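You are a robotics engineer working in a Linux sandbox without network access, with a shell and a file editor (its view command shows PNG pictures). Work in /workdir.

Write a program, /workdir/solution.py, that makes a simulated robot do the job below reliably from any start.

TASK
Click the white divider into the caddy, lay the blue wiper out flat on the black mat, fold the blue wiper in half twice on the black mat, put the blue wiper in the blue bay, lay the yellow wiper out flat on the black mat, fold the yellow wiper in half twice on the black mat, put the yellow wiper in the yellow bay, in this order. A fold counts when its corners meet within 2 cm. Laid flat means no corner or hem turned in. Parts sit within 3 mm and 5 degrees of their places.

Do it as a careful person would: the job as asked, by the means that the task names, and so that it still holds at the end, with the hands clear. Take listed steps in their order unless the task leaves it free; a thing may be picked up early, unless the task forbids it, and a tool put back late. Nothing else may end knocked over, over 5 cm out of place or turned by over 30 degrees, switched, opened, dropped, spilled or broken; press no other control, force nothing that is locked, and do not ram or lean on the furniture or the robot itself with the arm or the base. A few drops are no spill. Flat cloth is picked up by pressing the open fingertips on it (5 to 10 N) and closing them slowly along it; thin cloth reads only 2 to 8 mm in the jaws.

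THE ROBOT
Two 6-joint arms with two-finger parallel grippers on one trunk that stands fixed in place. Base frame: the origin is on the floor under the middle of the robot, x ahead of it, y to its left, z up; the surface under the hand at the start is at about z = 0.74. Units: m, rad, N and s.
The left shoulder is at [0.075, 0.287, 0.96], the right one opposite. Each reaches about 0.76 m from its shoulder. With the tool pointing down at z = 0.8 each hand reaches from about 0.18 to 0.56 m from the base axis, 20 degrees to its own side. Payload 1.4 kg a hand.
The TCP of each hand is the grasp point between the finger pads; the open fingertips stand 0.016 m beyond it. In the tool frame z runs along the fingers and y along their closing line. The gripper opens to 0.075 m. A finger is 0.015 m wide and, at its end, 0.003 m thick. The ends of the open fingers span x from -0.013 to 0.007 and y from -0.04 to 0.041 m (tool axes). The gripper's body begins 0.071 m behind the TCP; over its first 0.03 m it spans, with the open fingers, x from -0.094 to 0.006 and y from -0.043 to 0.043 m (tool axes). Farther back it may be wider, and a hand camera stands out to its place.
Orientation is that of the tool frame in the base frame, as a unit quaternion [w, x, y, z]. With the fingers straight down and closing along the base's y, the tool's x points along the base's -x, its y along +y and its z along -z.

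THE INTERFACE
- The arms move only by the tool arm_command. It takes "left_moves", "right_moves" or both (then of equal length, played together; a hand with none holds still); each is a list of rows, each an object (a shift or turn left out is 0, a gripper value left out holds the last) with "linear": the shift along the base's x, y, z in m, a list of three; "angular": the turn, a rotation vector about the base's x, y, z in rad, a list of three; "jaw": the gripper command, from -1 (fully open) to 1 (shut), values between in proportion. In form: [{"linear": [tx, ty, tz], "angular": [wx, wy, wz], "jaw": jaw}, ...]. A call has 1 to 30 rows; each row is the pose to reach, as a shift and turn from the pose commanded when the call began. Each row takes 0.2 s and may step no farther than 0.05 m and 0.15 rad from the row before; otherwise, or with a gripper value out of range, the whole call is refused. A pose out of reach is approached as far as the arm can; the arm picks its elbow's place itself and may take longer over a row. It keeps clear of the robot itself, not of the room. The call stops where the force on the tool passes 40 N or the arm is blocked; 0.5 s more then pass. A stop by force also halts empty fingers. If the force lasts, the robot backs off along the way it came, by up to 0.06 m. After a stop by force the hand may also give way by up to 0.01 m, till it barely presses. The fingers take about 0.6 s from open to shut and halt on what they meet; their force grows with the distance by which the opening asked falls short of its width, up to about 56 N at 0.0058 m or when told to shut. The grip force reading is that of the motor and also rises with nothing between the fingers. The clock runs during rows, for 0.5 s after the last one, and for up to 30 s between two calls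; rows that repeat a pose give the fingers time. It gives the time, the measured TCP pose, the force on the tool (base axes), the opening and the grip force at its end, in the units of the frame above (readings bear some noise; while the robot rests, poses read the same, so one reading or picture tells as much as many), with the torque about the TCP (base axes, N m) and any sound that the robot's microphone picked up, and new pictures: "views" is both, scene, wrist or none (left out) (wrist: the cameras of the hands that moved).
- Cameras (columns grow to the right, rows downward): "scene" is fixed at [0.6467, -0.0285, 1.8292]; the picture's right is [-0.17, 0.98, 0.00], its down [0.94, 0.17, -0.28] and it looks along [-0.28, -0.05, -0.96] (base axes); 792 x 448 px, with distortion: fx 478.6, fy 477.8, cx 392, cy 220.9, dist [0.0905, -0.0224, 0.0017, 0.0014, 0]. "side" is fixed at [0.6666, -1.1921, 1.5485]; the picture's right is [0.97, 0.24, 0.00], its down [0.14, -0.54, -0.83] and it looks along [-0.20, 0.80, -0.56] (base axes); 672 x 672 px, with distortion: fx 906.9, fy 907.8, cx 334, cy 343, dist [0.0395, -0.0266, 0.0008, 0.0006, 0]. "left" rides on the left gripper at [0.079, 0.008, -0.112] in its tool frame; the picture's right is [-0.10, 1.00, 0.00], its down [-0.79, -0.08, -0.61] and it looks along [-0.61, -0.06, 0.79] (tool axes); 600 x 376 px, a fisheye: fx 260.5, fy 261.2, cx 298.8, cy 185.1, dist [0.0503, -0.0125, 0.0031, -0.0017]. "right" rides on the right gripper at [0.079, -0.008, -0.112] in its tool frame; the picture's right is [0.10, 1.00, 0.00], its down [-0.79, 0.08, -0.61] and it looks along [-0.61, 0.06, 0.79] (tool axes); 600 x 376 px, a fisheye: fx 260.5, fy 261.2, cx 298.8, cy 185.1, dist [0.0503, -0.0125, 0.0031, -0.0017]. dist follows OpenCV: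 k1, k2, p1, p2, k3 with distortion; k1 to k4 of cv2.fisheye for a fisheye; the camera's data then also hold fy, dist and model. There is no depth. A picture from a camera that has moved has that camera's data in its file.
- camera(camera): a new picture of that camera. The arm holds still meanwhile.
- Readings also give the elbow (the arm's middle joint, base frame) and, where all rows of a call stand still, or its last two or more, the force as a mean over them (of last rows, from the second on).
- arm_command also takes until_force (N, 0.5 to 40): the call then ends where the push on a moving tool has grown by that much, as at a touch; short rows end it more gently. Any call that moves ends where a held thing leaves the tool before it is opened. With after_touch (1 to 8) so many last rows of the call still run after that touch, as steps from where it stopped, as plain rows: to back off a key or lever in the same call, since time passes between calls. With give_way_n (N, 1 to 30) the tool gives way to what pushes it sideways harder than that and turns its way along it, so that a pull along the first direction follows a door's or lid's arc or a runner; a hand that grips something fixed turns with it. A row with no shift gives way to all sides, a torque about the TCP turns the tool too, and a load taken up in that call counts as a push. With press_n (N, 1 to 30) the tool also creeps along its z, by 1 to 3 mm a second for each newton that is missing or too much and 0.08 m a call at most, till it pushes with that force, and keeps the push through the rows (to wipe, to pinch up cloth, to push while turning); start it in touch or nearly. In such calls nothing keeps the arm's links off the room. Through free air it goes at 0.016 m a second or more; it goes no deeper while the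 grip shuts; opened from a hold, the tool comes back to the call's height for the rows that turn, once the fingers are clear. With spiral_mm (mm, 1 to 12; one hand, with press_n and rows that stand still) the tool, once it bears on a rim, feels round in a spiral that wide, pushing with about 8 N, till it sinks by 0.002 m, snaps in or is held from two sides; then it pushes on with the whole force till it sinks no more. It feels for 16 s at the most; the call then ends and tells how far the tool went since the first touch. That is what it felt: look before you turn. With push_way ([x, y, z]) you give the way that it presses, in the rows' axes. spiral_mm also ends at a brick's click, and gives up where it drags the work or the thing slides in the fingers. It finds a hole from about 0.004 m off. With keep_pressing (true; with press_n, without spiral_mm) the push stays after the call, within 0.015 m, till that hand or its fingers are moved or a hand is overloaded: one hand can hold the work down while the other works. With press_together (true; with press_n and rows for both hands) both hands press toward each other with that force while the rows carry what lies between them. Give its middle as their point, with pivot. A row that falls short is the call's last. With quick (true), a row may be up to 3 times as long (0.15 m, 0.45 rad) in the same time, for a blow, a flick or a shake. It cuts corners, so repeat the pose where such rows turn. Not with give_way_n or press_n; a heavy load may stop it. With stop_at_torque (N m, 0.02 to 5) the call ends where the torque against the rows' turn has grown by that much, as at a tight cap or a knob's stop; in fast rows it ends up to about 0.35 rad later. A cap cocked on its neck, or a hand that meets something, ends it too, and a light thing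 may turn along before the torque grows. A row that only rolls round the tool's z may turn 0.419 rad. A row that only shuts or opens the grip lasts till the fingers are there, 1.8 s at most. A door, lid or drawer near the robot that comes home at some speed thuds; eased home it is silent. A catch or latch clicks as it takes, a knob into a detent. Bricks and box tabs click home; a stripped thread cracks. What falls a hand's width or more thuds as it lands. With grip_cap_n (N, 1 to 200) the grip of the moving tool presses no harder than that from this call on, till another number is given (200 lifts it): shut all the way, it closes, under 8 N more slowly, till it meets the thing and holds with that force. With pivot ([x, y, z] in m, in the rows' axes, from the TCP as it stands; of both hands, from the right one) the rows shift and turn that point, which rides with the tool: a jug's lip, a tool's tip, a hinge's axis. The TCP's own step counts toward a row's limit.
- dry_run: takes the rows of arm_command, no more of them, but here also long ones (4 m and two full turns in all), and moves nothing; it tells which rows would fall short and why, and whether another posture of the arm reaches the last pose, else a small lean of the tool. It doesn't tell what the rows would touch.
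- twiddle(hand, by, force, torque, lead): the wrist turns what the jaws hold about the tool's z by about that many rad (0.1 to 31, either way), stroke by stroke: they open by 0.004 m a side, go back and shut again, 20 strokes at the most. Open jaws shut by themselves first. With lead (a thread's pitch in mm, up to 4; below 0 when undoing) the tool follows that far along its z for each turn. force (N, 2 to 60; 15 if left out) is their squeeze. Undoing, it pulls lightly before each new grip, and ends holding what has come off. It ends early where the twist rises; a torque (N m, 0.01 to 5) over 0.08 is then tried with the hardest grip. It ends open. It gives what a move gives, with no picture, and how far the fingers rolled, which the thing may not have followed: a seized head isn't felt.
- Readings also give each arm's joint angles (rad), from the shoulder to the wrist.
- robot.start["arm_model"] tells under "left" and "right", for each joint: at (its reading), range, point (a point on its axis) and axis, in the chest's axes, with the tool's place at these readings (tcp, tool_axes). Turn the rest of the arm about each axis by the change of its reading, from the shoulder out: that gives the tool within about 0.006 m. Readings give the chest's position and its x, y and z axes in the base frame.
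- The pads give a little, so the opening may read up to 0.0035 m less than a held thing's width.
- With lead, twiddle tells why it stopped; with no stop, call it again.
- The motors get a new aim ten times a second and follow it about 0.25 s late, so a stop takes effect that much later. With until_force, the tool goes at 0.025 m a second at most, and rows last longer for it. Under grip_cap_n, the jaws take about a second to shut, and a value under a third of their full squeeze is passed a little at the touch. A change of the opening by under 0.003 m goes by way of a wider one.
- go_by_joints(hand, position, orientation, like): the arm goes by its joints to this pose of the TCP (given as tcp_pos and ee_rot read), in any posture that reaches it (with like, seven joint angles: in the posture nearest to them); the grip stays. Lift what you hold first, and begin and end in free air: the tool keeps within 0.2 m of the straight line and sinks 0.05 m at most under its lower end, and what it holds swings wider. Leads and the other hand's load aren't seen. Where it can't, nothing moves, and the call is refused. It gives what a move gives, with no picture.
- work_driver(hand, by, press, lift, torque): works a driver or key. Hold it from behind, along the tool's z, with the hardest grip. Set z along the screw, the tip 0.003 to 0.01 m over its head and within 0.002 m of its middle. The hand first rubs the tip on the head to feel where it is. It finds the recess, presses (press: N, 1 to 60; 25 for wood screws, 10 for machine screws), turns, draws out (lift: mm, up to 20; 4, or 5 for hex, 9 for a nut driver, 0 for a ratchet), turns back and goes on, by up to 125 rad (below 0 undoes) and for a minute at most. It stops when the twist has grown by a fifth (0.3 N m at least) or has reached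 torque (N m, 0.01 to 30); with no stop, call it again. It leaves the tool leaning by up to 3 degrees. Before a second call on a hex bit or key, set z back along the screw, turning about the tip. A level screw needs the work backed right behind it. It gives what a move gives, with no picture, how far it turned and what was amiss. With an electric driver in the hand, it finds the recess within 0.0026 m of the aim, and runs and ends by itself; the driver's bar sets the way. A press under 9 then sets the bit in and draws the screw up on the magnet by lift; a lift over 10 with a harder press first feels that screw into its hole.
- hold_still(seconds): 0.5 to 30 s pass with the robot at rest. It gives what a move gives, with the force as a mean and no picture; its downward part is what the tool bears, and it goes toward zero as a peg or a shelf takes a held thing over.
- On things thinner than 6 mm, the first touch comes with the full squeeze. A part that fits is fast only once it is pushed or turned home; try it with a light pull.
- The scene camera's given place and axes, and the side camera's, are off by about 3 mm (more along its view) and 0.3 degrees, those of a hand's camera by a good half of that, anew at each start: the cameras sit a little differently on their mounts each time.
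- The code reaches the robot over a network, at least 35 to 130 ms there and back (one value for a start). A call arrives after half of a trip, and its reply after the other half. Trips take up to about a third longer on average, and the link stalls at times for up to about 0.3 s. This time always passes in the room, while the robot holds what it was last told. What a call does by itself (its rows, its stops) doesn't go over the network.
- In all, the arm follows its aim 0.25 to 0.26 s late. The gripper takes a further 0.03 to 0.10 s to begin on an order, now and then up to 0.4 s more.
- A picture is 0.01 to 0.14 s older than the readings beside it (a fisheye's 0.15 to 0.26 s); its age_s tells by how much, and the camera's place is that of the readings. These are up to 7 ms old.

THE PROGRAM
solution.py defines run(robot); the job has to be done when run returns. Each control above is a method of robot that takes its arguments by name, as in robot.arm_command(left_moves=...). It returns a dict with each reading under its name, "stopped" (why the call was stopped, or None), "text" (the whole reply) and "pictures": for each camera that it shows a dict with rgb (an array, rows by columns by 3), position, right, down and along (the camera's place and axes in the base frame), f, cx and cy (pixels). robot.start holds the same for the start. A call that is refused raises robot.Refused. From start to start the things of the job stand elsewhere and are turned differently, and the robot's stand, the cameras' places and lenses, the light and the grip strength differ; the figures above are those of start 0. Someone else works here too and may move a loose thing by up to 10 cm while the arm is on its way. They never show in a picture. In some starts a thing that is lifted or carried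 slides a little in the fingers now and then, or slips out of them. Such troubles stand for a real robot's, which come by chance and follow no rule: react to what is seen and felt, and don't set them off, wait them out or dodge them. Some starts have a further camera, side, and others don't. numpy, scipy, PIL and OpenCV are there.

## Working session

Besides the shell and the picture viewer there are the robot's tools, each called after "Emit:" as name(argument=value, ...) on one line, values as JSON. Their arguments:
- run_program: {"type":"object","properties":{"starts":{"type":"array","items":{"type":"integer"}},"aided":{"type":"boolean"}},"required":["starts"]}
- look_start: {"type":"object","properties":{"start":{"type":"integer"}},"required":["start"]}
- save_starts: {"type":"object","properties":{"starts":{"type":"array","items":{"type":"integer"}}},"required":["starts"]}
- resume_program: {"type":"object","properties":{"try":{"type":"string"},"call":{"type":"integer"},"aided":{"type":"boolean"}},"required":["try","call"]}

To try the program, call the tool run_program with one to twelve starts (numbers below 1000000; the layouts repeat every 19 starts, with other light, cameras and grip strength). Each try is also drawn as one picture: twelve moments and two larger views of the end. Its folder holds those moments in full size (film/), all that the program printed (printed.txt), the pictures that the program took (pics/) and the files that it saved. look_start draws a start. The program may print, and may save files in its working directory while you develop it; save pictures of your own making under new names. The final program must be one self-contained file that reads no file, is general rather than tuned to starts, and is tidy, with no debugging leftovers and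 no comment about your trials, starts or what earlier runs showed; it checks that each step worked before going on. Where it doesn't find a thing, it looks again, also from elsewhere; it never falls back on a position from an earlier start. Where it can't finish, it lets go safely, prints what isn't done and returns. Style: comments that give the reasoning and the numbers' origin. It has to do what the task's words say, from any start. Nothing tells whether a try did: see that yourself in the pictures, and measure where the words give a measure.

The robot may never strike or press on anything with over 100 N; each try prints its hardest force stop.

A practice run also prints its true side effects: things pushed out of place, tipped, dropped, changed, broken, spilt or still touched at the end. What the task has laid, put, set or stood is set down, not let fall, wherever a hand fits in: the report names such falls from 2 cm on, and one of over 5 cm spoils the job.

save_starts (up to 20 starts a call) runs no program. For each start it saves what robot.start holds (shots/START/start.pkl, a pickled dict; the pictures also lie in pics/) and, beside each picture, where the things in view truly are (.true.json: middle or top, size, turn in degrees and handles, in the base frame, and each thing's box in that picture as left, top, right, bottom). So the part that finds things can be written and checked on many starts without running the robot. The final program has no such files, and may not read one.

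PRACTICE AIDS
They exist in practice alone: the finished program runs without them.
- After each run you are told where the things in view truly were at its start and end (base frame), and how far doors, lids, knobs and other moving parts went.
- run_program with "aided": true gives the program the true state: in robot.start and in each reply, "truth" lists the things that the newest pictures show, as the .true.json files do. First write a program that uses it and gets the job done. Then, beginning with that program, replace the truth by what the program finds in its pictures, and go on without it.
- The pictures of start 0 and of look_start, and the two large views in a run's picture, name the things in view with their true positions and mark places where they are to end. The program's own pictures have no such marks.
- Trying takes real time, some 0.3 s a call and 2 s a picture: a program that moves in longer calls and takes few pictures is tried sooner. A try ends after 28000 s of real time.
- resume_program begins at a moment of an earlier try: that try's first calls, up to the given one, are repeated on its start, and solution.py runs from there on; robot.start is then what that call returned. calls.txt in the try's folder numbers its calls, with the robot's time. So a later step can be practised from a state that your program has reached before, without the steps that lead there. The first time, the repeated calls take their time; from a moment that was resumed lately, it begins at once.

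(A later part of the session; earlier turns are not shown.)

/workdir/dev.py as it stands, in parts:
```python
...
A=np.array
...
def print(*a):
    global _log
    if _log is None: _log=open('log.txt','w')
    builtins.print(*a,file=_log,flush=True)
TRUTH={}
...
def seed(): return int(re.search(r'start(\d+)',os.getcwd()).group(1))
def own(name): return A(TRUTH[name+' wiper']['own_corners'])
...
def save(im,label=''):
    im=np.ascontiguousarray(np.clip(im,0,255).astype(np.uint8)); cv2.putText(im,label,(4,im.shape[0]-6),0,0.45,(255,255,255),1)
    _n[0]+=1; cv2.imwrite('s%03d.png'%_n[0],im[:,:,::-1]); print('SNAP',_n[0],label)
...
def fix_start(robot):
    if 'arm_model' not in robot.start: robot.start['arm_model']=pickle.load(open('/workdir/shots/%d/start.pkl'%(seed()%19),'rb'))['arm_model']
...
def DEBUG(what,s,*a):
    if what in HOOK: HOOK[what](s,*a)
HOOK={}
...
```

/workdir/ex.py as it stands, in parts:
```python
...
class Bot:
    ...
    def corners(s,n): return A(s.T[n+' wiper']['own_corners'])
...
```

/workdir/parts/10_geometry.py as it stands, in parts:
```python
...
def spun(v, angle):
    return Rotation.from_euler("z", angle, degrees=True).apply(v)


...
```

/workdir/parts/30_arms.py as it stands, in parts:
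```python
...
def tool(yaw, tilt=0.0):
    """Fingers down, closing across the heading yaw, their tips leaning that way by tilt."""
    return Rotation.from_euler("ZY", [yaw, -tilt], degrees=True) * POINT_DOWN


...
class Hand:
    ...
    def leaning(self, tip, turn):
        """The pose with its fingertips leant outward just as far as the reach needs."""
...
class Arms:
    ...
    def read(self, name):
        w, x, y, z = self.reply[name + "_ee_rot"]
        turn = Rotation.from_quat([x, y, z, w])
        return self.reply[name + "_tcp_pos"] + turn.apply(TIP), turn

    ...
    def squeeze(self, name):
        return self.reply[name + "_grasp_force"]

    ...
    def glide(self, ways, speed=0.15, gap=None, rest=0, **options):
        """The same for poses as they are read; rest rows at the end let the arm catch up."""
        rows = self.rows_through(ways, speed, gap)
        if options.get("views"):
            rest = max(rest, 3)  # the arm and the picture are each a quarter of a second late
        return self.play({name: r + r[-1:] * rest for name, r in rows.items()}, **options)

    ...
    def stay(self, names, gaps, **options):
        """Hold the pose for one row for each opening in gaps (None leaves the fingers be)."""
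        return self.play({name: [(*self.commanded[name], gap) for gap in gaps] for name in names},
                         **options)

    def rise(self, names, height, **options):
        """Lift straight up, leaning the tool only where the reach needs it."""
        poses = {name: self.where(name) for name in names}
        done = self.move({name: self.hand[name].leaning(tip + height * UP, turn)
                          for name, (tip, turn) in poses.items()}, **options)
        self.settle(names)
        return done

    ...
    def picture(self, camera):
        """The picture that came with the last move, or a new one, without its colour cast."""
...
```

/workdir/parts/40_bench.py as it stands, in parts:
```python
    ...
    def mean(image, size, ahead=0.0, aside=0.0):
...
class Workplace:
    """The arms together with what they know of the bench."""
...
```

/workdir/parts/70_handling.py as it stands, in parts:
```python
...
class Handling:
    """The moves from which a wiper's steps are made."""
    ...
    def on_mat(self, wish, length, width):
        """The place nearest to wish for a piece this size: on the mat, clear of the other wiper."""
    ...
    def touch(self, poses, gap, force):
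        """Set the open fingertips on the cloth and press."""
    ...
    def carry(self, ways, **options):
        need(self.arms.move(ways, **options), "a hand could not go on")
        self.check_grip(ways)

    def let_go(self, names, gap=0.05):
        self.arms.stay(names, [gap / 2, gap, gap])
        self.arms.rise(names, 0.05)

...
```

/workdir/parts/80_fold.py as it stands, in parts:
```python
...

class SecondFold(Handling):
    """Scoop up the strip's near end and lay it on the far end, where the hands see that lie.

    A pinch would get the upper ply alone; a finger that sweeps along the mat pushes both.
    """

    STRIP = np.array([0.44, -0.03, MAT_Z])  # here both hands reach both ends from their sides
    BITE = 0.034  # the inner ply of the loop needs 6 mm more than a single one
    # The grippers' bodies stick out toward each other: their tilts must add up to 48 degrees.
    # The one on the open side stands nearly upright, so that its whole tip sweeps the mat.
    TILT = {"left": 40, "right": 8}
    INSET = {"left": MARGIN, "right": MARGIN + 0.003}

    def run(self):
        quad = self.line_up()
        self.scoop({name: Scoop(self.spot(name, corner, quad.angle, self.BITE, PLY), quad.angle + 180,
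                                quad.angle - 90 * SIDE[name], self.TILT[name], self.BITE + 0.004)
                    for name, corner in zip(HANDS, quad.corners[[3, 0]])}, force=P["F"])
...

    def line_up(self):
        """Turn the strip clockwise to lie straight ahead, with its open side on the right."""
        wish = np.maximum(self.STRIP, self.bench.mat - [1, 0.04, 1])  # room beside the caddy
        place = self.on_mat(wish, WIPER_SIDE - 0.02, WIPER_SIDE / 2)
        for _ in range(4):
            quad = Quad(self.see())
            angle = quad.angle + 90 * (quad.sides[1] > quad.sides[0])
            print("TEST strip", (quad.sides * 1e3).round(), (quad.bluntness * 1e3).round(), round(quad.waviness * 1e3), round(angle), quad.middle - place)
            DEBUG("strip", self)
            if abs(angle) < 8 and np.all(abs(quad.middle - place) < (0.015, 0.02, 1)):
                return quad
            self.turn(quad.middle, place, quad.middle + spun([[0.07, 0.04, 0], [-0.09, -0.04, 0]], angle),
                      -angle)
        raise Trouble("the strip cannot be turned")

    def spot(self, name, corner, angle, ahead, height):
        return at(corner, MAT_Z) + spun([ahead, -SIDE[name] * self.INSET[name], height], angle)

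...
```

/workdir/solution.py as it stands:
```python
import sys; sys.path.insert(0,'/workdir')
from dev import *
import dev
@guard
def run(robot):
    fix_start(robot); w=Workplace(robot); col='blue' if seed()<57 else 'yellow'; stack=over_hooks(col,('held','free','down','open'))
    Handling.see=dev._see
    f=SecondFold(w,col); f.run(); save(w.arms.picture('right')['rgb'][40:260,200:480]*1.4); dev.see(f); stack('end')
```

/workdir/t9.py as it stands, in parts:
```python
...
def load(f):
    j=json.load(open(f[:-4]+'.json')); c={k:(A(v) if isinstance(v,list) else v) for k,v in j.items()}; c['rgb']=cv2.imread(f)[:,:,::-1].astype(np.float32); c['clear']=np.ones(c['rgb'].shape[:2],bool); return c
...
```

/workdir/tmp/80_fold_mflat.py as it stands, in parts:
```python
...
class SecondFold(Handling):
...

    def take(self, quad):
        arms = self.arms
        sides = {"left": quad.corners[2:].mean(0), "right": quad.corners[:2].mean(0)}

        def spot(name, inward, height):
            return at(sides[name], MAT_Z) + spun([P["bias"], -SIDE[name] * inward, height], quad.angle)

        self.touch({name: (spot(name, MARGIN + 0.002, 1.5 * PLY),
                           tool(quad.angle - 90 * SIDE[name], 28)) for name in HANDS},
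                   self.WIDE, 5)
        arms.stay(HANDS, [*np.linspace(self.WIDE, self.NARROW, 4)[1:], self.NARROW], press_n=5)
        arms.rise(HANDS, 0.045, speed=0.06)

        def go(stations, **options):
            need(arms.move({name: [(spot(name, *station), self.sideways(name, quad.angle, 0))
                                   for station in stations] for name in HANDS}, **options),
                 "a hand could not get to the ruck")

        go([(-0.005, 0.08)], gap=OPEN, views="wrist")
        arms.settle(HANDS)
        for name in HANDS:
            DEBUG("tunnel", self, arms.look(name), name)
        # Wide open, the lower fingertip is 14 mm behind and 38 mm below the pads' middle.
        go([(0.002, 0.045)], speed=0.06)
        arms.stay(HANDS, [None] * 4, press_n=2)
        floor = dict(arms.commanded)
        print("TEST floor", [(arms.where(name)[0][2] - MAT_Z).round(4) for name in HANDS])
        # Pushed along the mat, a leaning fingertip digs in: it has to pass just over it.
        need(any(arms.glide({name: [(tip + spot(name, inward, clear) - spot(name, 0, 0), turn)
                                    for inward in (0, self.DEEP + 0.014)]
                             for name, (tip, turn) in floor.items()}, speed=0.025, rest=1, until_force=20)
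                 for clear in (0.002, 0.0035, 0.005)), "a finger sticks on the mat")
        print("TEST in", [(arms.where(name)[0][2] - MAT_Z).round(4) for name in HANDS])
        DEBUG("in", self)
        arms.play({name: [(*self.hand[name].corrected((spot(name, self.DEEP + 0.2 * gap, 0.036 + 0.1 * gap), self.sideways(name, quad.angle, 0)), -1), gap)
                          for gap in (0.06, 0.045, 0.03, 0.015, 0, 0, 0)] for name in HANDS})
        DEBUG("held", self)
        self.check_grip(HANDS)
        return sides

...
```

View /workdir/tmp/a.png

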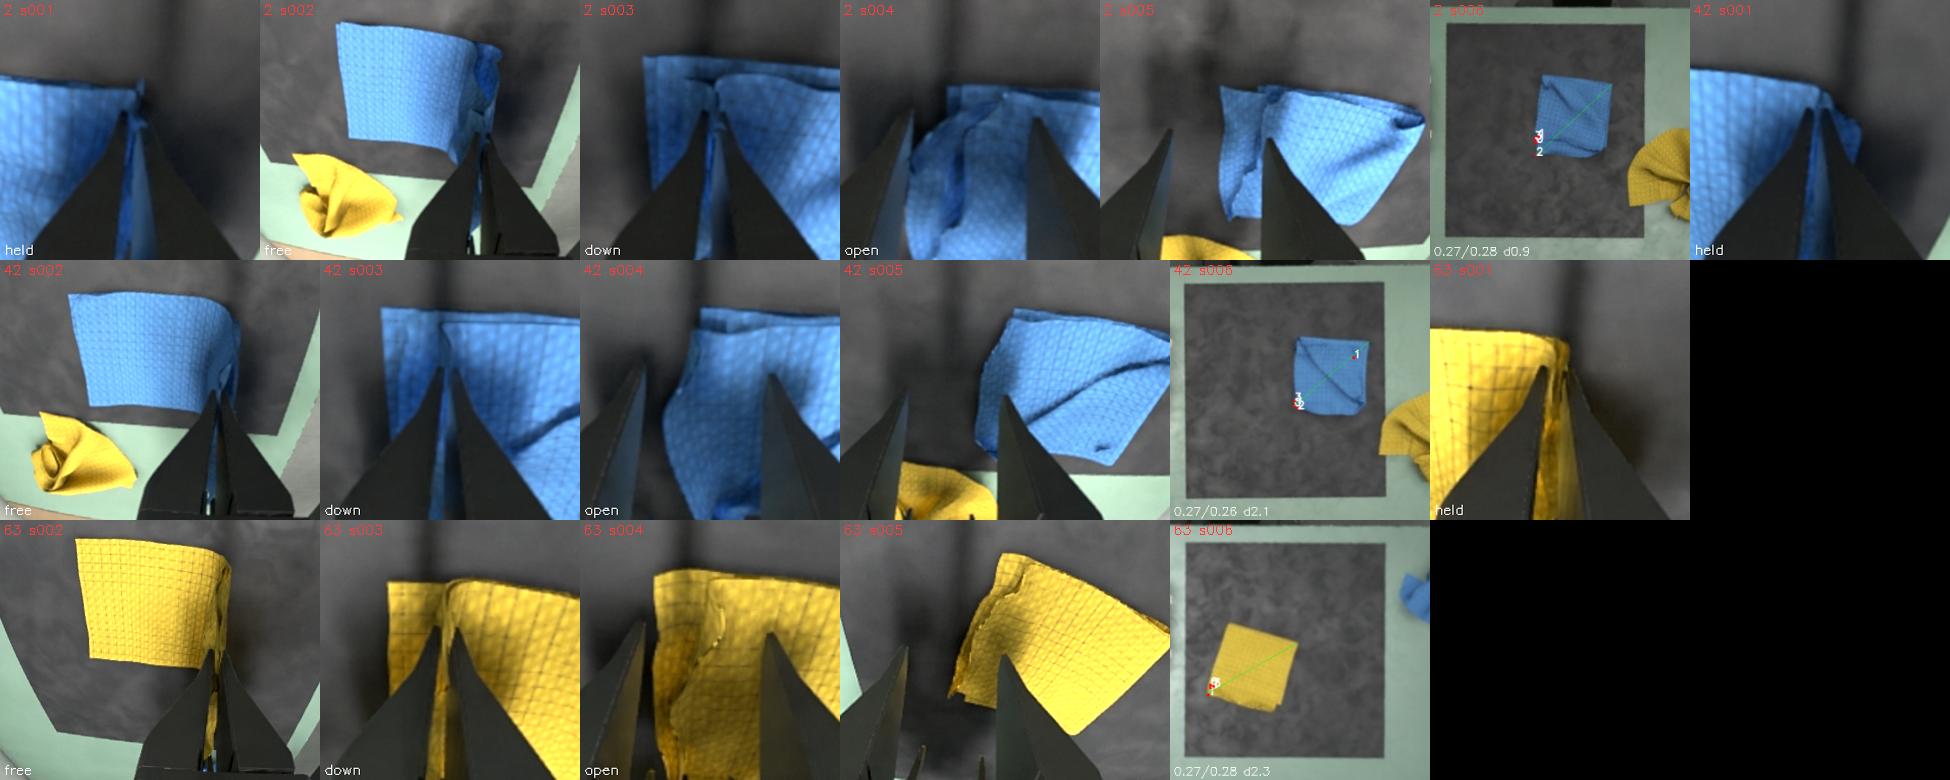

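```bash
cd /workdir; cp parts/80_fold.py tmp/80_fold_over.py; python3 - <<'E'
p='/workdir/parts/80_fold.py'; s=open(p).read()
a=s.index('class SecondFold'); b=s.index('    def line_up(self)'); c=s.index('    def spot(self')
s=s[:a]+'''class SecondFold(Handling):
    STRIP = np.array([0.44, -0.03, MAT_Z])  # here both hands reach it from their sides
    TILT = 28

    def run(self):
        quad = self.line_up()
        self.take(quad)
        self.lay(quad)

'''+s[b:c]+'''    def take(self, quad):
        arms = self.arms
        sides = {"left": quad.corners[2:].mean(0), "right": quad.corners[:2].mean(0)}
        self.touch({name: (at(sides[name], MAT_Z) + spun([P["bias"], -SIDE[name] * P["inset"], 1.5 * PLY], quad.angle),
                           tool(quad.angle - 90 * SIDE[name], self.TILT)) for name in HANDS}, 0.074, P["F"])
        arms.stay(HANDS, [*np.linspace(0.074, P["narrow"], 7)[1:], P["narrow"]], press_n=P["F"])
        DEBUG("ruck", self)
        if P["lift"]:
            arms.rise(HANDS, P["lift"])
            arms.stay(HANDS, [0.01, P["hold"], P["hold"], P["hold"]])
        else:
            arms.stay(HANDS, [0.01, P["hold"], P["hold"], P["hold"]], press_n=P["F"])
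        DEBUG("held", self)

    def lay(self, quad):
        drop = WIPER_SIDE / 2 - 0.025
        crease = self.on_mat(at((0.4, quad.middle[1]), MAT_Z), WIPER_SIDE / 2, WIPER_SIDE / 2) - [0.05, 0, 0]

        def path(*stations):
            return {name: [self.hand[name].leaning(
                crease + [ahead, SIDE[name] * (quad.sides[1::2].mean() / 2 - P["inset"] + P["taut"]), height],
                tool(-90 * SIDE[name], self.TILT)) for ahead, height in stations] for name in HANDS}

        self.arms.rise(HANDS, 0.08, speed=0.06)
        self.carry(path((drop + 0.07, drop + 0.035)), speed=0.08, rest=4)
        DEBUG("hung", self)
        self.carry(path((drop + 0.035, drop - 0.005), (drop - 0.03, drop - 0.03), (0.01, 0.022),
                        (0, 0.014)), speed=0.07)
        DEBUG("down", self)
        self.let_go(HANDS, 0.05)


P = dict(F=5, bias=0, inset=0.02, narrow=0.02, lift=0, hold=0, taut=0)
'''
open(p,'w').write(s)
E
cat >> dev.py <<'E'

def pinch_hooks(col,pics=('ruck','held','hung')):
    O=[np.arange(4),0]
    def pic(s,l):
        c=s.arms.picture('right')
        if l in pics: save(c['rgb'][20:280,200:400]*1.4 if l in('hung','down') else cv2.resize(c['rgb'][70:240,235:365]*1.4,None,fx=1.5,fy=1.5),l)
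    G=lambda s:' '.join('%.1f/%.0f'%(s.arms.gap(h)*1e3,s.arms.squeeze(h)) for h in HANDS)
    def strip(s):
        C=own(col); far=np.argsort(-C[:,0]); lo=far[:2][np.argmin(C[far[:2],2])]; up=far[:2].sum()-lo
        nb=lambda i,j:[k for k in((i+1)%4,(i-1)%4) if k!=j][0]
        O[0]=A([lo,up,nb(up,lo),nb(lo,up)]); D=O[1]=C[O[0]]; print('TEST upper-lower far',((D[1]-D[0])*1e3).round(),'near',((D[2]-D[3])*1e3).round())
    def mv(s,l): pic(s,l); print('TEST',l,G(s),'moved',((own(col)[O[0]]-O[1])[:,:2]*1e3).round().astype(int).tolist())
    def stack(l):
        C=own(col)[O[0]]; print('TEST',l,'spread %.0f'%(max(norm(p-q) for p in C for q in C)*1e3),((C-C[0])*1e3).round().astype(int).tolist()[1:],'top',TRUTH[col+' wiper']['top_z'])
    HOOK.update(strip=strip,ruck=lambda s:mv(s,'ruck'),held=lambda s:mv(s,'held'),hung=lambda s:(pic(s,'hung'),stack('hung '+G(s))),down=lambda s:(pic(s,'down'),stack('down')))
    return stack
E
sed -i "s/stack=over_hooks.*/stack=pinch_hooks(col)/" solution.py
```

```text
(no output)
```

Emit:
resume_program(try="089_start2", call=85, aided=true)

```text
start 2: the program ran to its end; ended at 303 s after 18 calls; force stops 0; side effects: none; picture: runs/110_start2/film.png
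truly, at the start (base frame, m): white divider middle [0.424, -0.333, 0.771], turned 2.0 degrees; blue wiper middle [0.321, 0.248, 0.762], its own corners [[0.276, 0.338, 0.741], [0.282, 0.236, 0.741], [0.331, 0.142, 0.741], [0.39, 0.315, 0.743]], 30% lying open; black mat top [0.47, -0.09, 0.743], turned -90.0 degrees; blue bay top [0.356, -0.46, 0.744], turned -90.0 degrees; yellow wiper middle [0.576, 0.195, 0.758], its own corners [[0.566, 0.26, 0.741], [0.625, 0.181, 0.741], [0.621, 0.081, 0.744], [0.458, 0.233, 0.741]], 33% lying open; yellow bay top [0.544, -0.46, 0.744], turned -90.0 degrees; wiper caddy middle [0.45, -0.46, 0.758], turned -90.0 degrees
truly, at the end (base frame, m): white divider middle [0.424, -0.333, 0.771], turned 2.0 degrees; blue wiper middle [0.394, -0.034, 0.749], its own corners [[0.481, -0.091, 0.744], [0.458, -0.095, 0.744], [0.446, -0.103, 0.744], [0.468, -0.101, 0.745]], 28% lying open; black mat top [0.47, -0.09, 0.743], turned -90.0 degrees; blue bay top [0.356, -0.46, 0.744], turned -90.0 degrees; yellow wiper middle [0.576, 0.195, 0.758], its own corners [[0.566, 0.26, 0.741], [0.625, 0.181, 0.741], [0.621, 0.081, 0.744], [0.458, 0.233, 0.741]], 33% lying open; yellow bay top [0.544, -0.46, 0.744], turned -90.0 degrees; wiper caddy middle [0.45, -0.46, 0.758], turned -90.0 degrees; folded blue t-shirt middle [0.452, 0.801, 0.769], turned -89.0 degrees
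```

Emit:
resume_program(try="090_start42", call=52, aided=true)

```text
start 42: the program ran to its end; ended at 204 s after 18 calls; force stops 0; side effects: none; picture: runs/111_start42/film.png
truly, at the start (base frame, m): white divider middle [0.428, -0.382, 0.771], turned -3.0 degrees; blue wiper middle [0.319, 0.212, 0.76], its own corners [[0.259, 0.302, 0.741], [0.279, 0.21, 0.741], [0.308, 0.121, 0.741], [0.396, 0.278, 0.743]], 29% lying open; black mat top [0.47, -0.14, 0.743], turned -90.0 degrees; blue bay top [0.356, -0.51, 0.744], turned -90.0 degrees; yellow wiper middle [0.588, 0.162, 0.758], its own corners [[0.612, 0.222, 0.743], [0.636, 0.136, 0.741], [0.6, 0.046, 0.745], [0.488, 0.24, 0.741]], 32% lying open; yellow bay top [0.544, -0.51, 0.744], turned -90.0 degrees; wiper caddy middle [0.45, -0.51, 0.758], turned -90.0 degrees
truly, at the end (base frame, m): white divider middle [0.428, -0.382, 0.771], turned -3.0 degrees; blue wiper middle [0.396, -0.051, 0.748], its own corners [[0.472, -0.124, 0.744], [0.463, -0.102, 0.744], [0.454, -0.112, 0.744], [0.458, -0.12, 0.746]], 27% lying open; black mat top [0.47, -0.14, 0.743], turned -90.0 degrees; blue bay top [0.356, -0.51, 0.744], turned -90.0 degrees; yellow wiper middle [0.588, 0.162, 0.758], its own corners [[0.612, 0.222, 0.743], [0.636, 0.136, 0.741], [0.6, 0.046, 0.745], [0.488, 0.24, 0.741]], 32% lying open; yellow bay top [0.544, -0.51, 0.744], turned -90.0 degrees; wiper caddy middle [0.45, -0.51, 0.758], turned -90.0 degrees; folded blue t-shirt middle [0.452, 0.751, 0.769], turned -89.0 degrees; folded blue t-shirt middle [0.46, 0.742, 0.749], turned -91.0 degrees
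```

Emit:
resume_program(try="091_start63", call=59, aided=true)

```text
start 63: the program ran to its end; ended at 221 s after 19 calls; force stops 0; side effects: none; picture: runs/112_start63/film.png
truly, at the start (base frame, m): white divider middle [0.374, -0.18, 0.771], turned 0.0 degrees; blue wiper middle [0.258, 0.406, 0.758], its own corners [[0.194, 0.498, 0.741], [0.236, 0.398, 0.741], [0.264, 0.302, 0.741], [0.332, 0.482, 0.743]], 32% lying open; black mat top [0.42, 0.06, 0.743], turned -90.0 degrees; blue bay top [0.306, -0.31, 0.744], turned -90.0 degrees; yellow wiper middle [0.522, 0.423, 0.757], its own corners [[0.493, 0.494, 0.741], [0.582, 0.436, 0.741], [0.597, 0.344, 0.741], [0.404, 0.427, 0.741]], 34% lying open; yellow bay top [0.494, -0.31, 0.744], turned -90.0 degrees; wiper caddy middle [0.4, -0.31, 0.758], turned -90.0 degrees
truly, at the end (base frame, m): white divider middle [0.374, -0.18, 0.771], turned 0.0 degrees; blue wiper middle [0.258, 0.406, 0.758], its own corners [[0.194, 0.498, 0.741], [0.236, 0.398, 0.741], [0.264, 0.302, 0.741], [0.333, 0.481, 0.743]], 32% lying open; black mat top [0.42, 0.06, 0.743], turned -90.0 degrees; blue bay top [0.306, -0.31, 0.744], turned -90.0 degrees; yellow wiper middle [0.4, 0.008, 0.748], its own corners [[0.469, -0.062, 0.756], [0.454, -0.06, 0.75], [0.488, -0.033, 0.751], [0.468, -0.06, 0.753]], 27% lying open; yellow bay top [0.494, -0.31, 0.744], turned -90.0 degrees; wiper caddy middle [0.4, -0.31, 0.758], turned -90.0 degrees
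```

```bash
/workdir/lg 110 112 260
```

```text
18:58:38
== 110_start2 103 303.3 s
strip [289. 144. 277. 143.] [12. 17. 15. 14.] 4 -1 [0.0132 0.0013 0.0025]
upper-lower far [-6. -3.  1.] near [-4. -1.  5.]
ruck 20.3/0 19.9/0 moved [[-23, -1], [-26, 0], [28, 2], [26, 2]]
held 3.2/56 4.9/8 moved [[-23, 7], [-28, 6], [30, 3], [27, 3]]
hung 3.2/55 4.9/8 spread 31 [[4, -16, 14], [-13, -22, 17], [3, -22, 15]] top 0.916
down spread 37 [[-13, -10, 1], [-35, -12, 0], [-24, -4, 0]] top 0.782
end spread 37 [[-13, -10, 1], [-35, -12, 0], [-23, -4, 0]] top 0.767
== 111_start42 70 203.5 s
strip [297. 143. 286. 142.] [19. 13. 15. 15.] 7 -1 [ 0.0046 -0.0086  0.0025]
upper-lower far [-11.   1.   2.] near [-5. -1. -1.]
ruck 21.8/3 19.6/1 moved [[-21, 2], [-24, 4], [29, -1], [29, -3]]
held 3.8/58 4.1/58 moved [[-35, -8], [-42, -6], [36, -2], [30, -2]]
hung 3.8/58 4.1/58 spread 31 [[5, 0, 21], [-4, 20, 8], [-7, 24, 5]] top 0.92
down spread 24 [[-14, 4, 2], [-18, 12, 0], [-9, 22, 0]] top 0.783
end spread 24 [[-14, 4, 2], [-18, 12, 0], [-9, 22, 0]] top 0.762
== 112_start63 78 221.2 s
strip [286. 142. 283. 140.] [18. 15. 17. 15.] 2 -2 [ 0.0056 -0.0117  0.0025]
upper-lower far [ 2. -4.  3.] near [5. 0. 2.]
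ruck 20.0/0 22.5/1 moved [[-13, 6], [-15, 7], [30, 0], [23, 4]]
>> stopped in row 1 (right hand): the held thing left the tool; the commanded pose is now the measured one
held 3.3/56 4.2/6 moved [[-17, 5], [-18, 6], [37, -3], [22, 6]]
hung 3.3/56 4.4/6 spread 51 [[25, -9, 4], [-11, -1, 4], [3, 26, -26]] top 0.919
down spread 43 [[2, -2, 3], [-14, 0, -3], [20, 27, -3]] top 0.782
end spread 43 [[1, -2, 3], [-14, 0, -3], [20, 27, -2]] top 0.766
```

View /workdir/tmp/a.png

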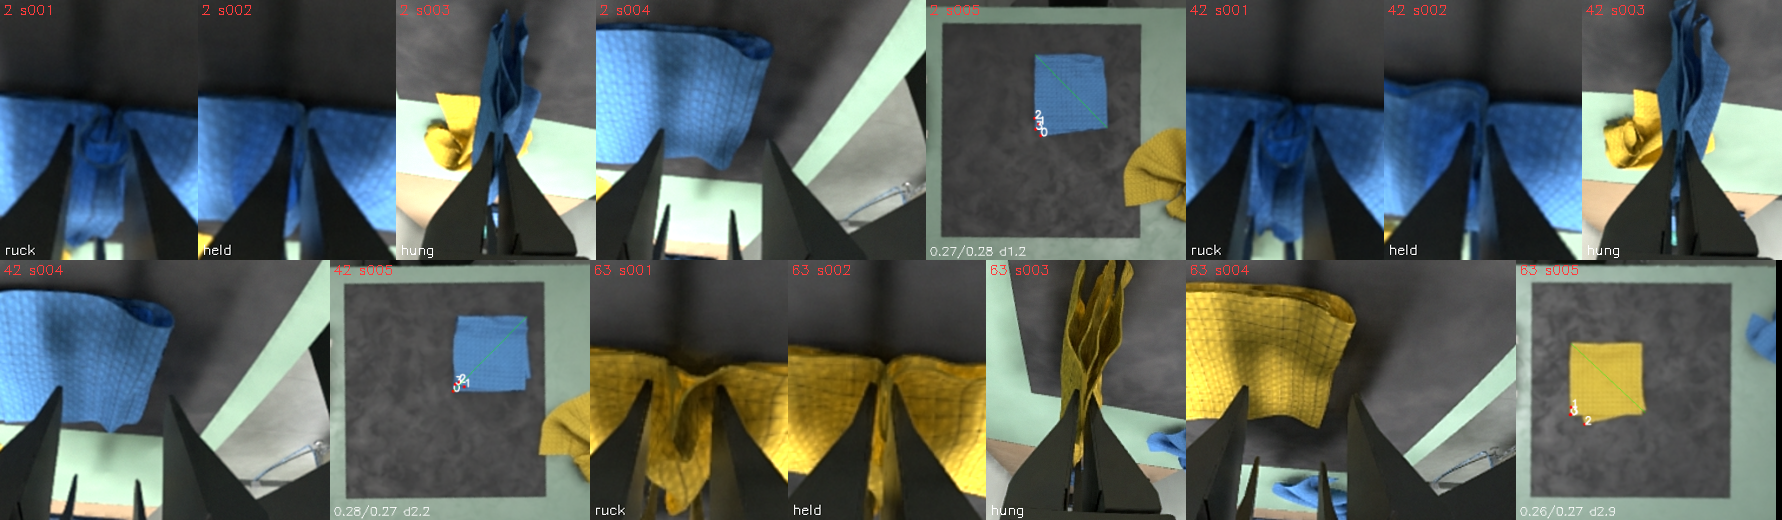

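```bash
cd /workdir; cp parts/80_fold.py tmp/80_fold_mpinch.py; cat > solution.py <<'E'
import sys; sys.path.insert(0,'/workdir')
from dev import *
import dev
@guard
def run(robot):
    fix_start(robot); w=Workplace(robot); col='blue' if seed()<57 else 'yellow'; a=w.arms
    f=Handling(w,col); f.still_there=lambda *x:True
    O=[0,3,2,1] if col=='blue' else [3,0,1,2]
    def stack(l):
        C=own(col)[O]; print('TEST',l,'spread %.0f'%(max(norm(p-q) for p in C for q in C)*1e3),((C-C0)*1e3).round().astype(int).tolist(),'top',TRUTH[col+' wiper']['top_z'])
    def pic(l): save(a.picture('right')['rgb'][40:260,170:430]*1.4,l); stack(l)
    e=w.bench.mat-TRUTH['black mat']['top']; C0=own(col)[O][0]; stack('start')
    for ax in(0,1):
        C=own(col)+e
        if ax==0: p=A([C[:,0].max()+0.015,C[:,1].max()+0.008,MAT_Z]); q=A([C[:,0].min()+0.003,p[1],MAT_Z]); R=tool(90,5)
        else: p=A([C[:,0].min()-0.008,C[:,1].min()-0.015,MAT_Z]); q=A([p[0],C[:,1].max()-0.001,MAT_Z]); R=tool(0,5)
        f.touch({'right':(p,R)},0.0,2)
        t,S=a.commanded['right']; a.glide({'right':(t+q-p,S)},speed=0.02,press_n=2,rest=3); pic('pushed')
        a.glide({'right':(t+0.003*UP,S)},speed=0.04); a.rise(['right'],0.05); pic('back')
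E
```

```text
(no output)
```

Emit:
resume_program(try="110_start2", call=103, aided=true)

```text
start 2: the program ran to its end; ended at 339 s after 17 calls; force stops 0; side effects: none; picture: runs/113_start2/film.png
truly, at the start (base frame, m): white divider middle [0.424, -0.333, 0.771], turned 2.0 degrees; blue wiper middle [0.321, 0.248, 0.762], its own corners [[0.276, 0.338, 0.741], [0.282, 0.236, 0.741], [0.331, 0.142, 0.741], [0.39, 0.315, 0.743]], 30% lying open; black mat top [0.47, -0.09, 0.743], turned -90.0 degrees; blue bay top [0.356, -0.46, 0.744], turned -90.0 degrees; yellow wiper middle [0.576, 0.195, 0.758], its own corners [[0.566, 0.26, 0.741], [0.625, 0.181, 0.741], [0.621, 0.081, 0.744], [0.458, 0.233, 0.741]], 33% lying open; yellow bay top [0.544, -0.46, 0.744], turned -90.0 degrees; wiper caddy middle [0.45, -0.46, 0.758], turned -90.0 degrees
truly, at the end (base frame, m): white divider middle [0.424, -0.333, 0.771], turned 2.0 degrees; blue wiper middle [0.394, -0.034, 0.749], its own corners [[0.478, -0.093, 0.744], [0.457, -0.095, 0.744], [0.447, -0.102, 0.744], [0.466, -0.102, 0.747]], 27% lying open; black mat top [0.47, -0.09, 0.743], turned -90.0 degrees; blue bay top [0.356, -0.46, 0.744], turned -90.0 degrees; yellow wiper middle [0.576, 0.195, 0.758], its own corners [[0.566, 0.26, 0.741], [0.625, 0.181, 0.741], [0.621, 0.081, 0.744], [0.458, 0.233, 0.741]], 33% lying open; yellow bay top [0.544, -0.46, 0.744], turned -90.0 degrees; wiper caddy middle [0.45, -0.46, 0.758], turned -90.0 degrees; folded blue t-shirt middle [0.452, 0.801, 0.769], turned -89.0 degrees
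```

Emit:
resume_program(try="111_start42", call=70, aided=true)

```text
start 42: the program ran to its end; ended at 238 s after 17 calls; force stops 0; side effects: none; picture: runs/114_start42/film.png
truly, at the start (base frame, m): white divider middle [0.428, -0.382, 0.771], turned -3.0 degrees; blue wiper middle [0.319, 0.212, 0.76], its own corners [[0.259, 0.302, 0.741], [0.279, 0.21, 0.741], [0.308, 0.121, 0.741], [0.396, 0.278, 0.743]], 29% lying open; black mat top [0.47, -0.14, 0.743], turned -90.0 degrees; blue bay top [0.356, -0.51, 0.744], turned -90.0 degrees; yellow wiper middle [0.588, 0.162, 0.758], its own corners [[0.612, 0.222, 0.743], [0.636, 0.136, 0.741], [0.6, 0.046, 0.745], [0.488, 0.24, 0.741]], 32% lying open; yellow bay top [0.544, -0.51, 0.744], turned -90.0 degrees; wiper caddy middle [0.45, -0.51, 0.758], turned -90.0 degrees
truly, at the end (base frame, m): white divider middle [0.428, -0.382, 0.771], turned -3.0 degrees; blue wiper middle [0.396, -0.05, 0.748], its own corners [[0.474, -0.118, 0.744], [0.464, -0.101, 0.744], [0.455, -0.11, 0.744], [0.46, -0.115, 0.746]], 27% lying open; black mat top [0.47, -0.14, 0.743], turned -90.0 degrees; blue bay top [0.356, -0.51, 0.744], turned -90.0 degrees; yellow wiper middle [0.588, 0.162, 0.758], its own corners [[0.612, 0.222, 0.743], [0.636, 0.136, 0.741], [0.6, 0.046, 0.745], [0.488, 0.24, 0.741]], 32% lying open; yellow bay top [0.544, -0.51, 0.744], turned -90.0 degrees; wiper caddy middle [0.45, -0.51, 0.758], turned -90.0 degrees; folded blue t-shirt middle [0.452, 0.751, 0.769], turned -89.0 degrees; folded blue t-shirt middle [0.46, 0.742, 0.749], turned -91.0 degrees
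```

Emit:
resume_program(try="112_start63", call=78, aided=true)

```text
start 63: the program ran to its end; ended at 258 s after 17 calls; force stops 0; side effects: none; picture: runs/115_start63/film.png
truly, at the start (base frame, m): white divider middle [0.374, -0.18, 0.771], turned 0.0 degrees; blue wiper middle [0.258, 0.406, 0.758], its own corners [[0.194, 0.498, 0.741], [0.236, 0.398, 0.741], [0.264, 0.302, 0.741], [0.332, 0.482, 0.743]], 32% lying open; black mat top [0.42, 0.06, 0.743], turned -90.0 degrees; blue bay top [0.306, -0.31, 0.744], turned -90.0 degrees; yellow wiper middle [0.522, 0.423, 0.757], its own corners [[0.493, 0.494, 0.741], [0.582, 0.436, 0.741], [0.597, 0.344, 0.741], [0.404, 0.427, 0.741]], 34% lying open; yellow bay top [0.494, -0.31, 0.744], turned -90.0 degrees; wiper caddy middle [0.4, -0.31, 0.758], turned -90.0 degrees
truly, at the end (base frame, m): white divider middle [0.374, -0.18, 0.771], turned 0.0 degrees; blue wiper middle [0.258, 0.406, 0.758], its own corners [[0.194, 0.498, 0.741], [0.236, 0.398, 0.741], [0.264, 0.302, 0.741], [0.333, 0.481, 0.743]], 32% lying open; black mat top [0.42, 0.06, 0.743], turned -90.0 degrees; blue bay top [0.306, -0.31, 0.744], turned -90.0 degrees; yellow wiper middle [0.397, 0.015, 0.748], its own corners [[0.47, -0.05, 0.753], [0.455, -0.05, 0.748], [0.484, -0.022, 0.751], [0.469, -0.049, 0.75]], 27% lying open; yellow bay top [0.494, -0.31, 0.744], turned -90.0 degrees; wiper caddy middle [0.4, -0.31, 0.758], turned -90.0 degrees
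```

```bash
/workdir/lg 113 115 260
```

```text
19:08:48
== 113_start2 120 338.6 s
start spread 37 [[0, 0, 0], [-13, -10, 1], [-35, -12, 0], [-23, -4, 0]] top 0.767
pushed spread 34 [[-4, 1, 0], [-14, -10, 1], [-35, -12, 0], [-23, -4, 0]] top 0.767
back spread 32 [[-3, -2, 0], [-15, -12, 3], [-34, -11, 0], [-24, -5, 0]] top 0.766
pushed spread 32 [[-3, -2, 0], [-15, -10, 5], [-34, -10, 0], [-24, -4, 0]] top 0.766
back spread 32 [[-3, -2, 0], [-15, -11, 3], [-34, -11, 0], [-24, -4, 0]] top 0.766
== 114_start42 87 237.9 s
start spread 24 [[0, 0, 0], [-14, 4, 2], [-18, 12, 0], [-9, 22, 0]] top 0.762
pushed spread 24 [[0, 0, 0], [-14, 4, 2], [-18, 12, 0], [-9, 22, 0]] top 0.762
back spread 22 [[-1, 0, 0], [-15, 3, 2], [-19, 11, 0], [-9, 21, 0]] top 0.762
pushed spread 19 [[1, 12, 0], [-13, 16, 2], [-17, 17, 0], [-8, 26, 0]] top 0.765
back spread 21 [[2, 6, 0], [-12, 9, 2], [-17, 14, 0], [-8, 23, 0]] top 0.762
== 115_start63 95 257.9 s
start spread 43 [[0, 0, 0], [1, -2, 3], [-14, 0, -3], [20, 27, -2]] top 0.766
pushed spread 38 [[-1, 0, -1], [1, -2, 2], [-14, 0, -4], [10, 29, -3]] top 0.766
back spread 40 [[-1, -1, -1], [0, -3, 2], [-14, 0, -4], [16, 26, -1]] top 0.765
pushed spread 39 [[-2, 16, -2], [0, 17, 1], [-15, 16, -3], [15, 40, 1]] top 0.765
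back spread 40 [[1, 11, -3], [2, 10, 0], [-13, 10, -5], [16, 38, -2]] top 0.765
```

View /workdir/tmp/a.png

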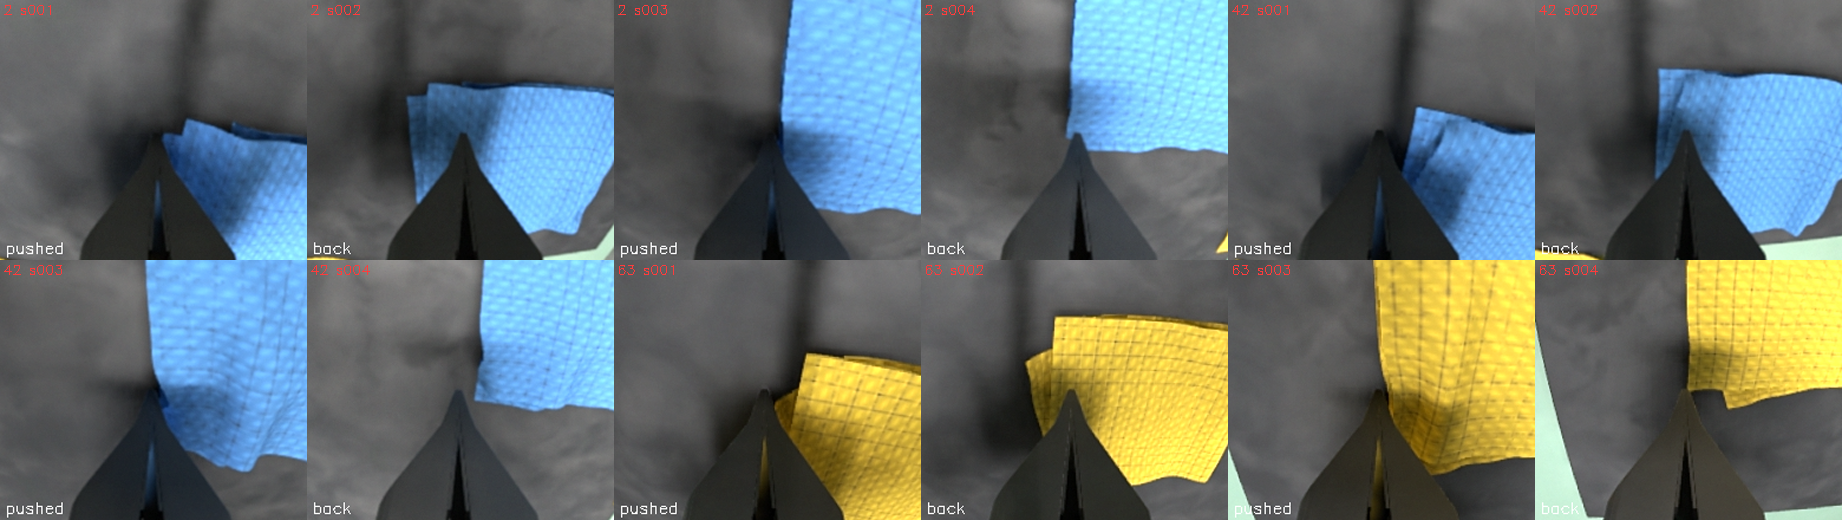

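```bash
cd /workdir; grep -E "^#|>>" runs/113*/log.txt | cut -c1-150 | head -12; python3 - <<'E'
import json,glob
f=sorted(glob.glob('/workdir/shots/2/pics/*scene*.true.json'))[0]
for t in json.load(open(f)) if isinstance(json.load(open(f)),list) else json.load(open(f)).get('things',[]):
    if 'wiper' in t['name'] or 'bay' in t['name']: print(t)
E
```

```text
#2 touch/travel/glide t316(+12.3) | r [0.4949, -0.0863, 0.8292] F[-0.14, 0.25, 0.29] gap 0.1 g42
#3 touch/glide t318(+2.0) | r [0.4955, -0.0968, 0.7589] F[-1.1, -0.8, 0.7] gap 0.1 g43
#4 touch/stay t319(+1.5) | r [0.4957, -0.0968, 0.7582] F[-0.61, -0.15, 3.82] gap 0.1 g42
#5 glide t323(+3.6) | r [0.4738, -0.0936, 0.7561] F[6.74, 1.29, 3.49] gap 0.1 g42
#7 glide t324(+1.4) | r [0.4776, -0.0955, 0.7593] F[-4.1, -1.5, 2.9] gap 0.1 g42
#8 rise/glide t325(+1.2) | r [0.4528, -0.1008, 0.8038] F[-5.7, -3.0, -0.2] gap 0.1 g42
#10 touch/travel/glide t330(+5.1) | r [0.4332, -0.1217, 0.828] F[3.07, 1.63, -0.31] gap 0.1 g42
#11 touch/glide t332(+2.1) | r [0.4375, -0.123, 0.7591] F[0.3, 0.3, 2.4] gap 0.1 g42
#12 touch/stay t334(+1.4) | r [0.4372, -0.1231, 0.7582] F[-1.21, -0.44, 3.84] gap 0.1 g42
#13 glide t336(+2.4) | r [0.4356, -0.1072, 0.7587] F[-2.64, -3.62, 2.88] gap 0.1 g43
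#15 glide t337(+1.1) | r [0.4376, -0.1128, 0.7583] F[-3.1, -1.2, 1.9] gap 0.1 g42
#16 rise/glide t338(+1.1) | r [0.4397, -0.1055, 0.8035] F[1.1, 0.6, -0.3] gap 0.1 g42
{'name': 'blue wiper', 'centre': [0.321, 0.248, 0.762], 'corners': [[0.283, 0.349, 0.742], [0.245, 0.248, 0.751], [0.399, 0.139, 0.754], [0.431, 0.24, 0.76]], 'top_z': 0.807, 'own_corners': [[0.276, 0.338, 0.741], [0.282, 0.236, 0.741], [0.331, 0.142, 0.741], [0.39, 0.315, 0.743]], 'lies_open': 0.3, 'box': [488, 200, 583, 279]}
{'name': 'blue bay', 'top': [0.356, -0.46, 0.744], 'size': [0.178, 0.18], 'yaw': -90.0}
{'name': 'yellow wiper', 'centre': [0.576, 0.195, 0.758], 'corners': [[0.623, 0.266, 0.741], [0.458, 0.233, 0.741], [0.512, 0.098, 0.744], [0.621, 0.081, 0.744]], 'top_z': 0.801, 'own_corners': [[0.566, 0.26, 0.741], [0.625, 0.181, 0.741], [0.621, 0.081, 0.744], [0.458, 0.233, 0.741]], 'lies_open': 0.33, 'box': [460, 292, 552, 385]}
{'name': 'yellow bay', 'top': [0.544, -0.46, 0.744], 'size': [0.178, 0.18], 'yaw': -90.0}
{'name': 'wiper caddy', 'centre': [0.45, -0.46, 0.758], 'size': [0.186, 0.376, 0.036], 'yaw': -90.0, 'tilt': 0, 'foot_top_z': [0.74, 0.776], 'box': [155, 180, 279, 355]}
```

```bash
cd /workdir; for n in $(seq -f %03g 71 91); do d=$(ls -d runs/${n}_* | head -1); r=$(grep -E "TEST (hung1|strip pairs|fold1|laid pairs|free pairs|.* pairs)" $d/log.txt | grep -v "held\|hung pairs" | sed 's/^TEST //; s/ top.*//; s/pairs//' | tr '\n' ';' | tr -s ' '); [ -n "$r" ] && echo "${d#runs/} $r"; done
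```

```text
077_start2 strip [-14. 6. 0.] [-18. 0. -4.];strip [ 5. 14. 0.] [-1. 18. -6.];
078_start2 hung1 [-21. 5. -2.] [-14. 1. 2.];strip [-4. 6. -1.] [-3. 1. -6.];strip [ 6. 4. -1.] [ 3. 2. -7.];
079_start63 hung1 [ 9. 4. -2.] [29. 7. -2.];strip [3. 4. 4.] [2. 8. 0.];strip [ 5. -3. 4.] [7. 0. 2.];
081_start2 strip [ 6. 4. -1.] [ 3. 2. -7.];strip [ 6. 4. -1.] [ 3. 2. -5.];
082_start63 strip [6. 3. 3.] [ 3. 7. -1.];strip [ 4. -5. 3.] [5. 0. 2.];
083_start42 strip [-1. 10. -1.] [-10. 5. 7.];strip [11. 0. -2.] [4. 3. 1.];
084_start75 strip [-2. -6. -7.] [25. 8. 0.];
085_start2 strip [ 6. 4. -1.] [ 3. 2. -5.];strip [ 6. 4. -1.] [ 3. 2. -4.];strip [ 6. 3. -1.] [ 3. 2. -5.];strip [ 6. 3. -1.] [ 3. 1. -4.];
086_start42 strip [11. 0. -2.] [4. 3. 1.];strip [12. -1. -2.] [5. 1. 1.];
087_start2 strip [ 6. 4. -1.] [ 3. 2. -5.];strip [ 6. 3. -1.] [ 3. 2. -4.];
088_start42 strip [11. 0. -2.] [4. 3. 1.];strip [12. -1. -2.] [4. 1. 1.];
089_start2 strip [ 6. 4. -1.] [ 3. 2. -5.];strip [ 6. 3. -1.] [ 4. 1. -5.];
090_start42 strip [11. 0. -2.] [4. 3. 1.];strip [11. -1. -2.] [5. 1. 1.];
091_start63 strip [ 4. -5. 3.] [5. 0. 2.];strip [ 2. -4. 3.] [5. 0. 2.];
```

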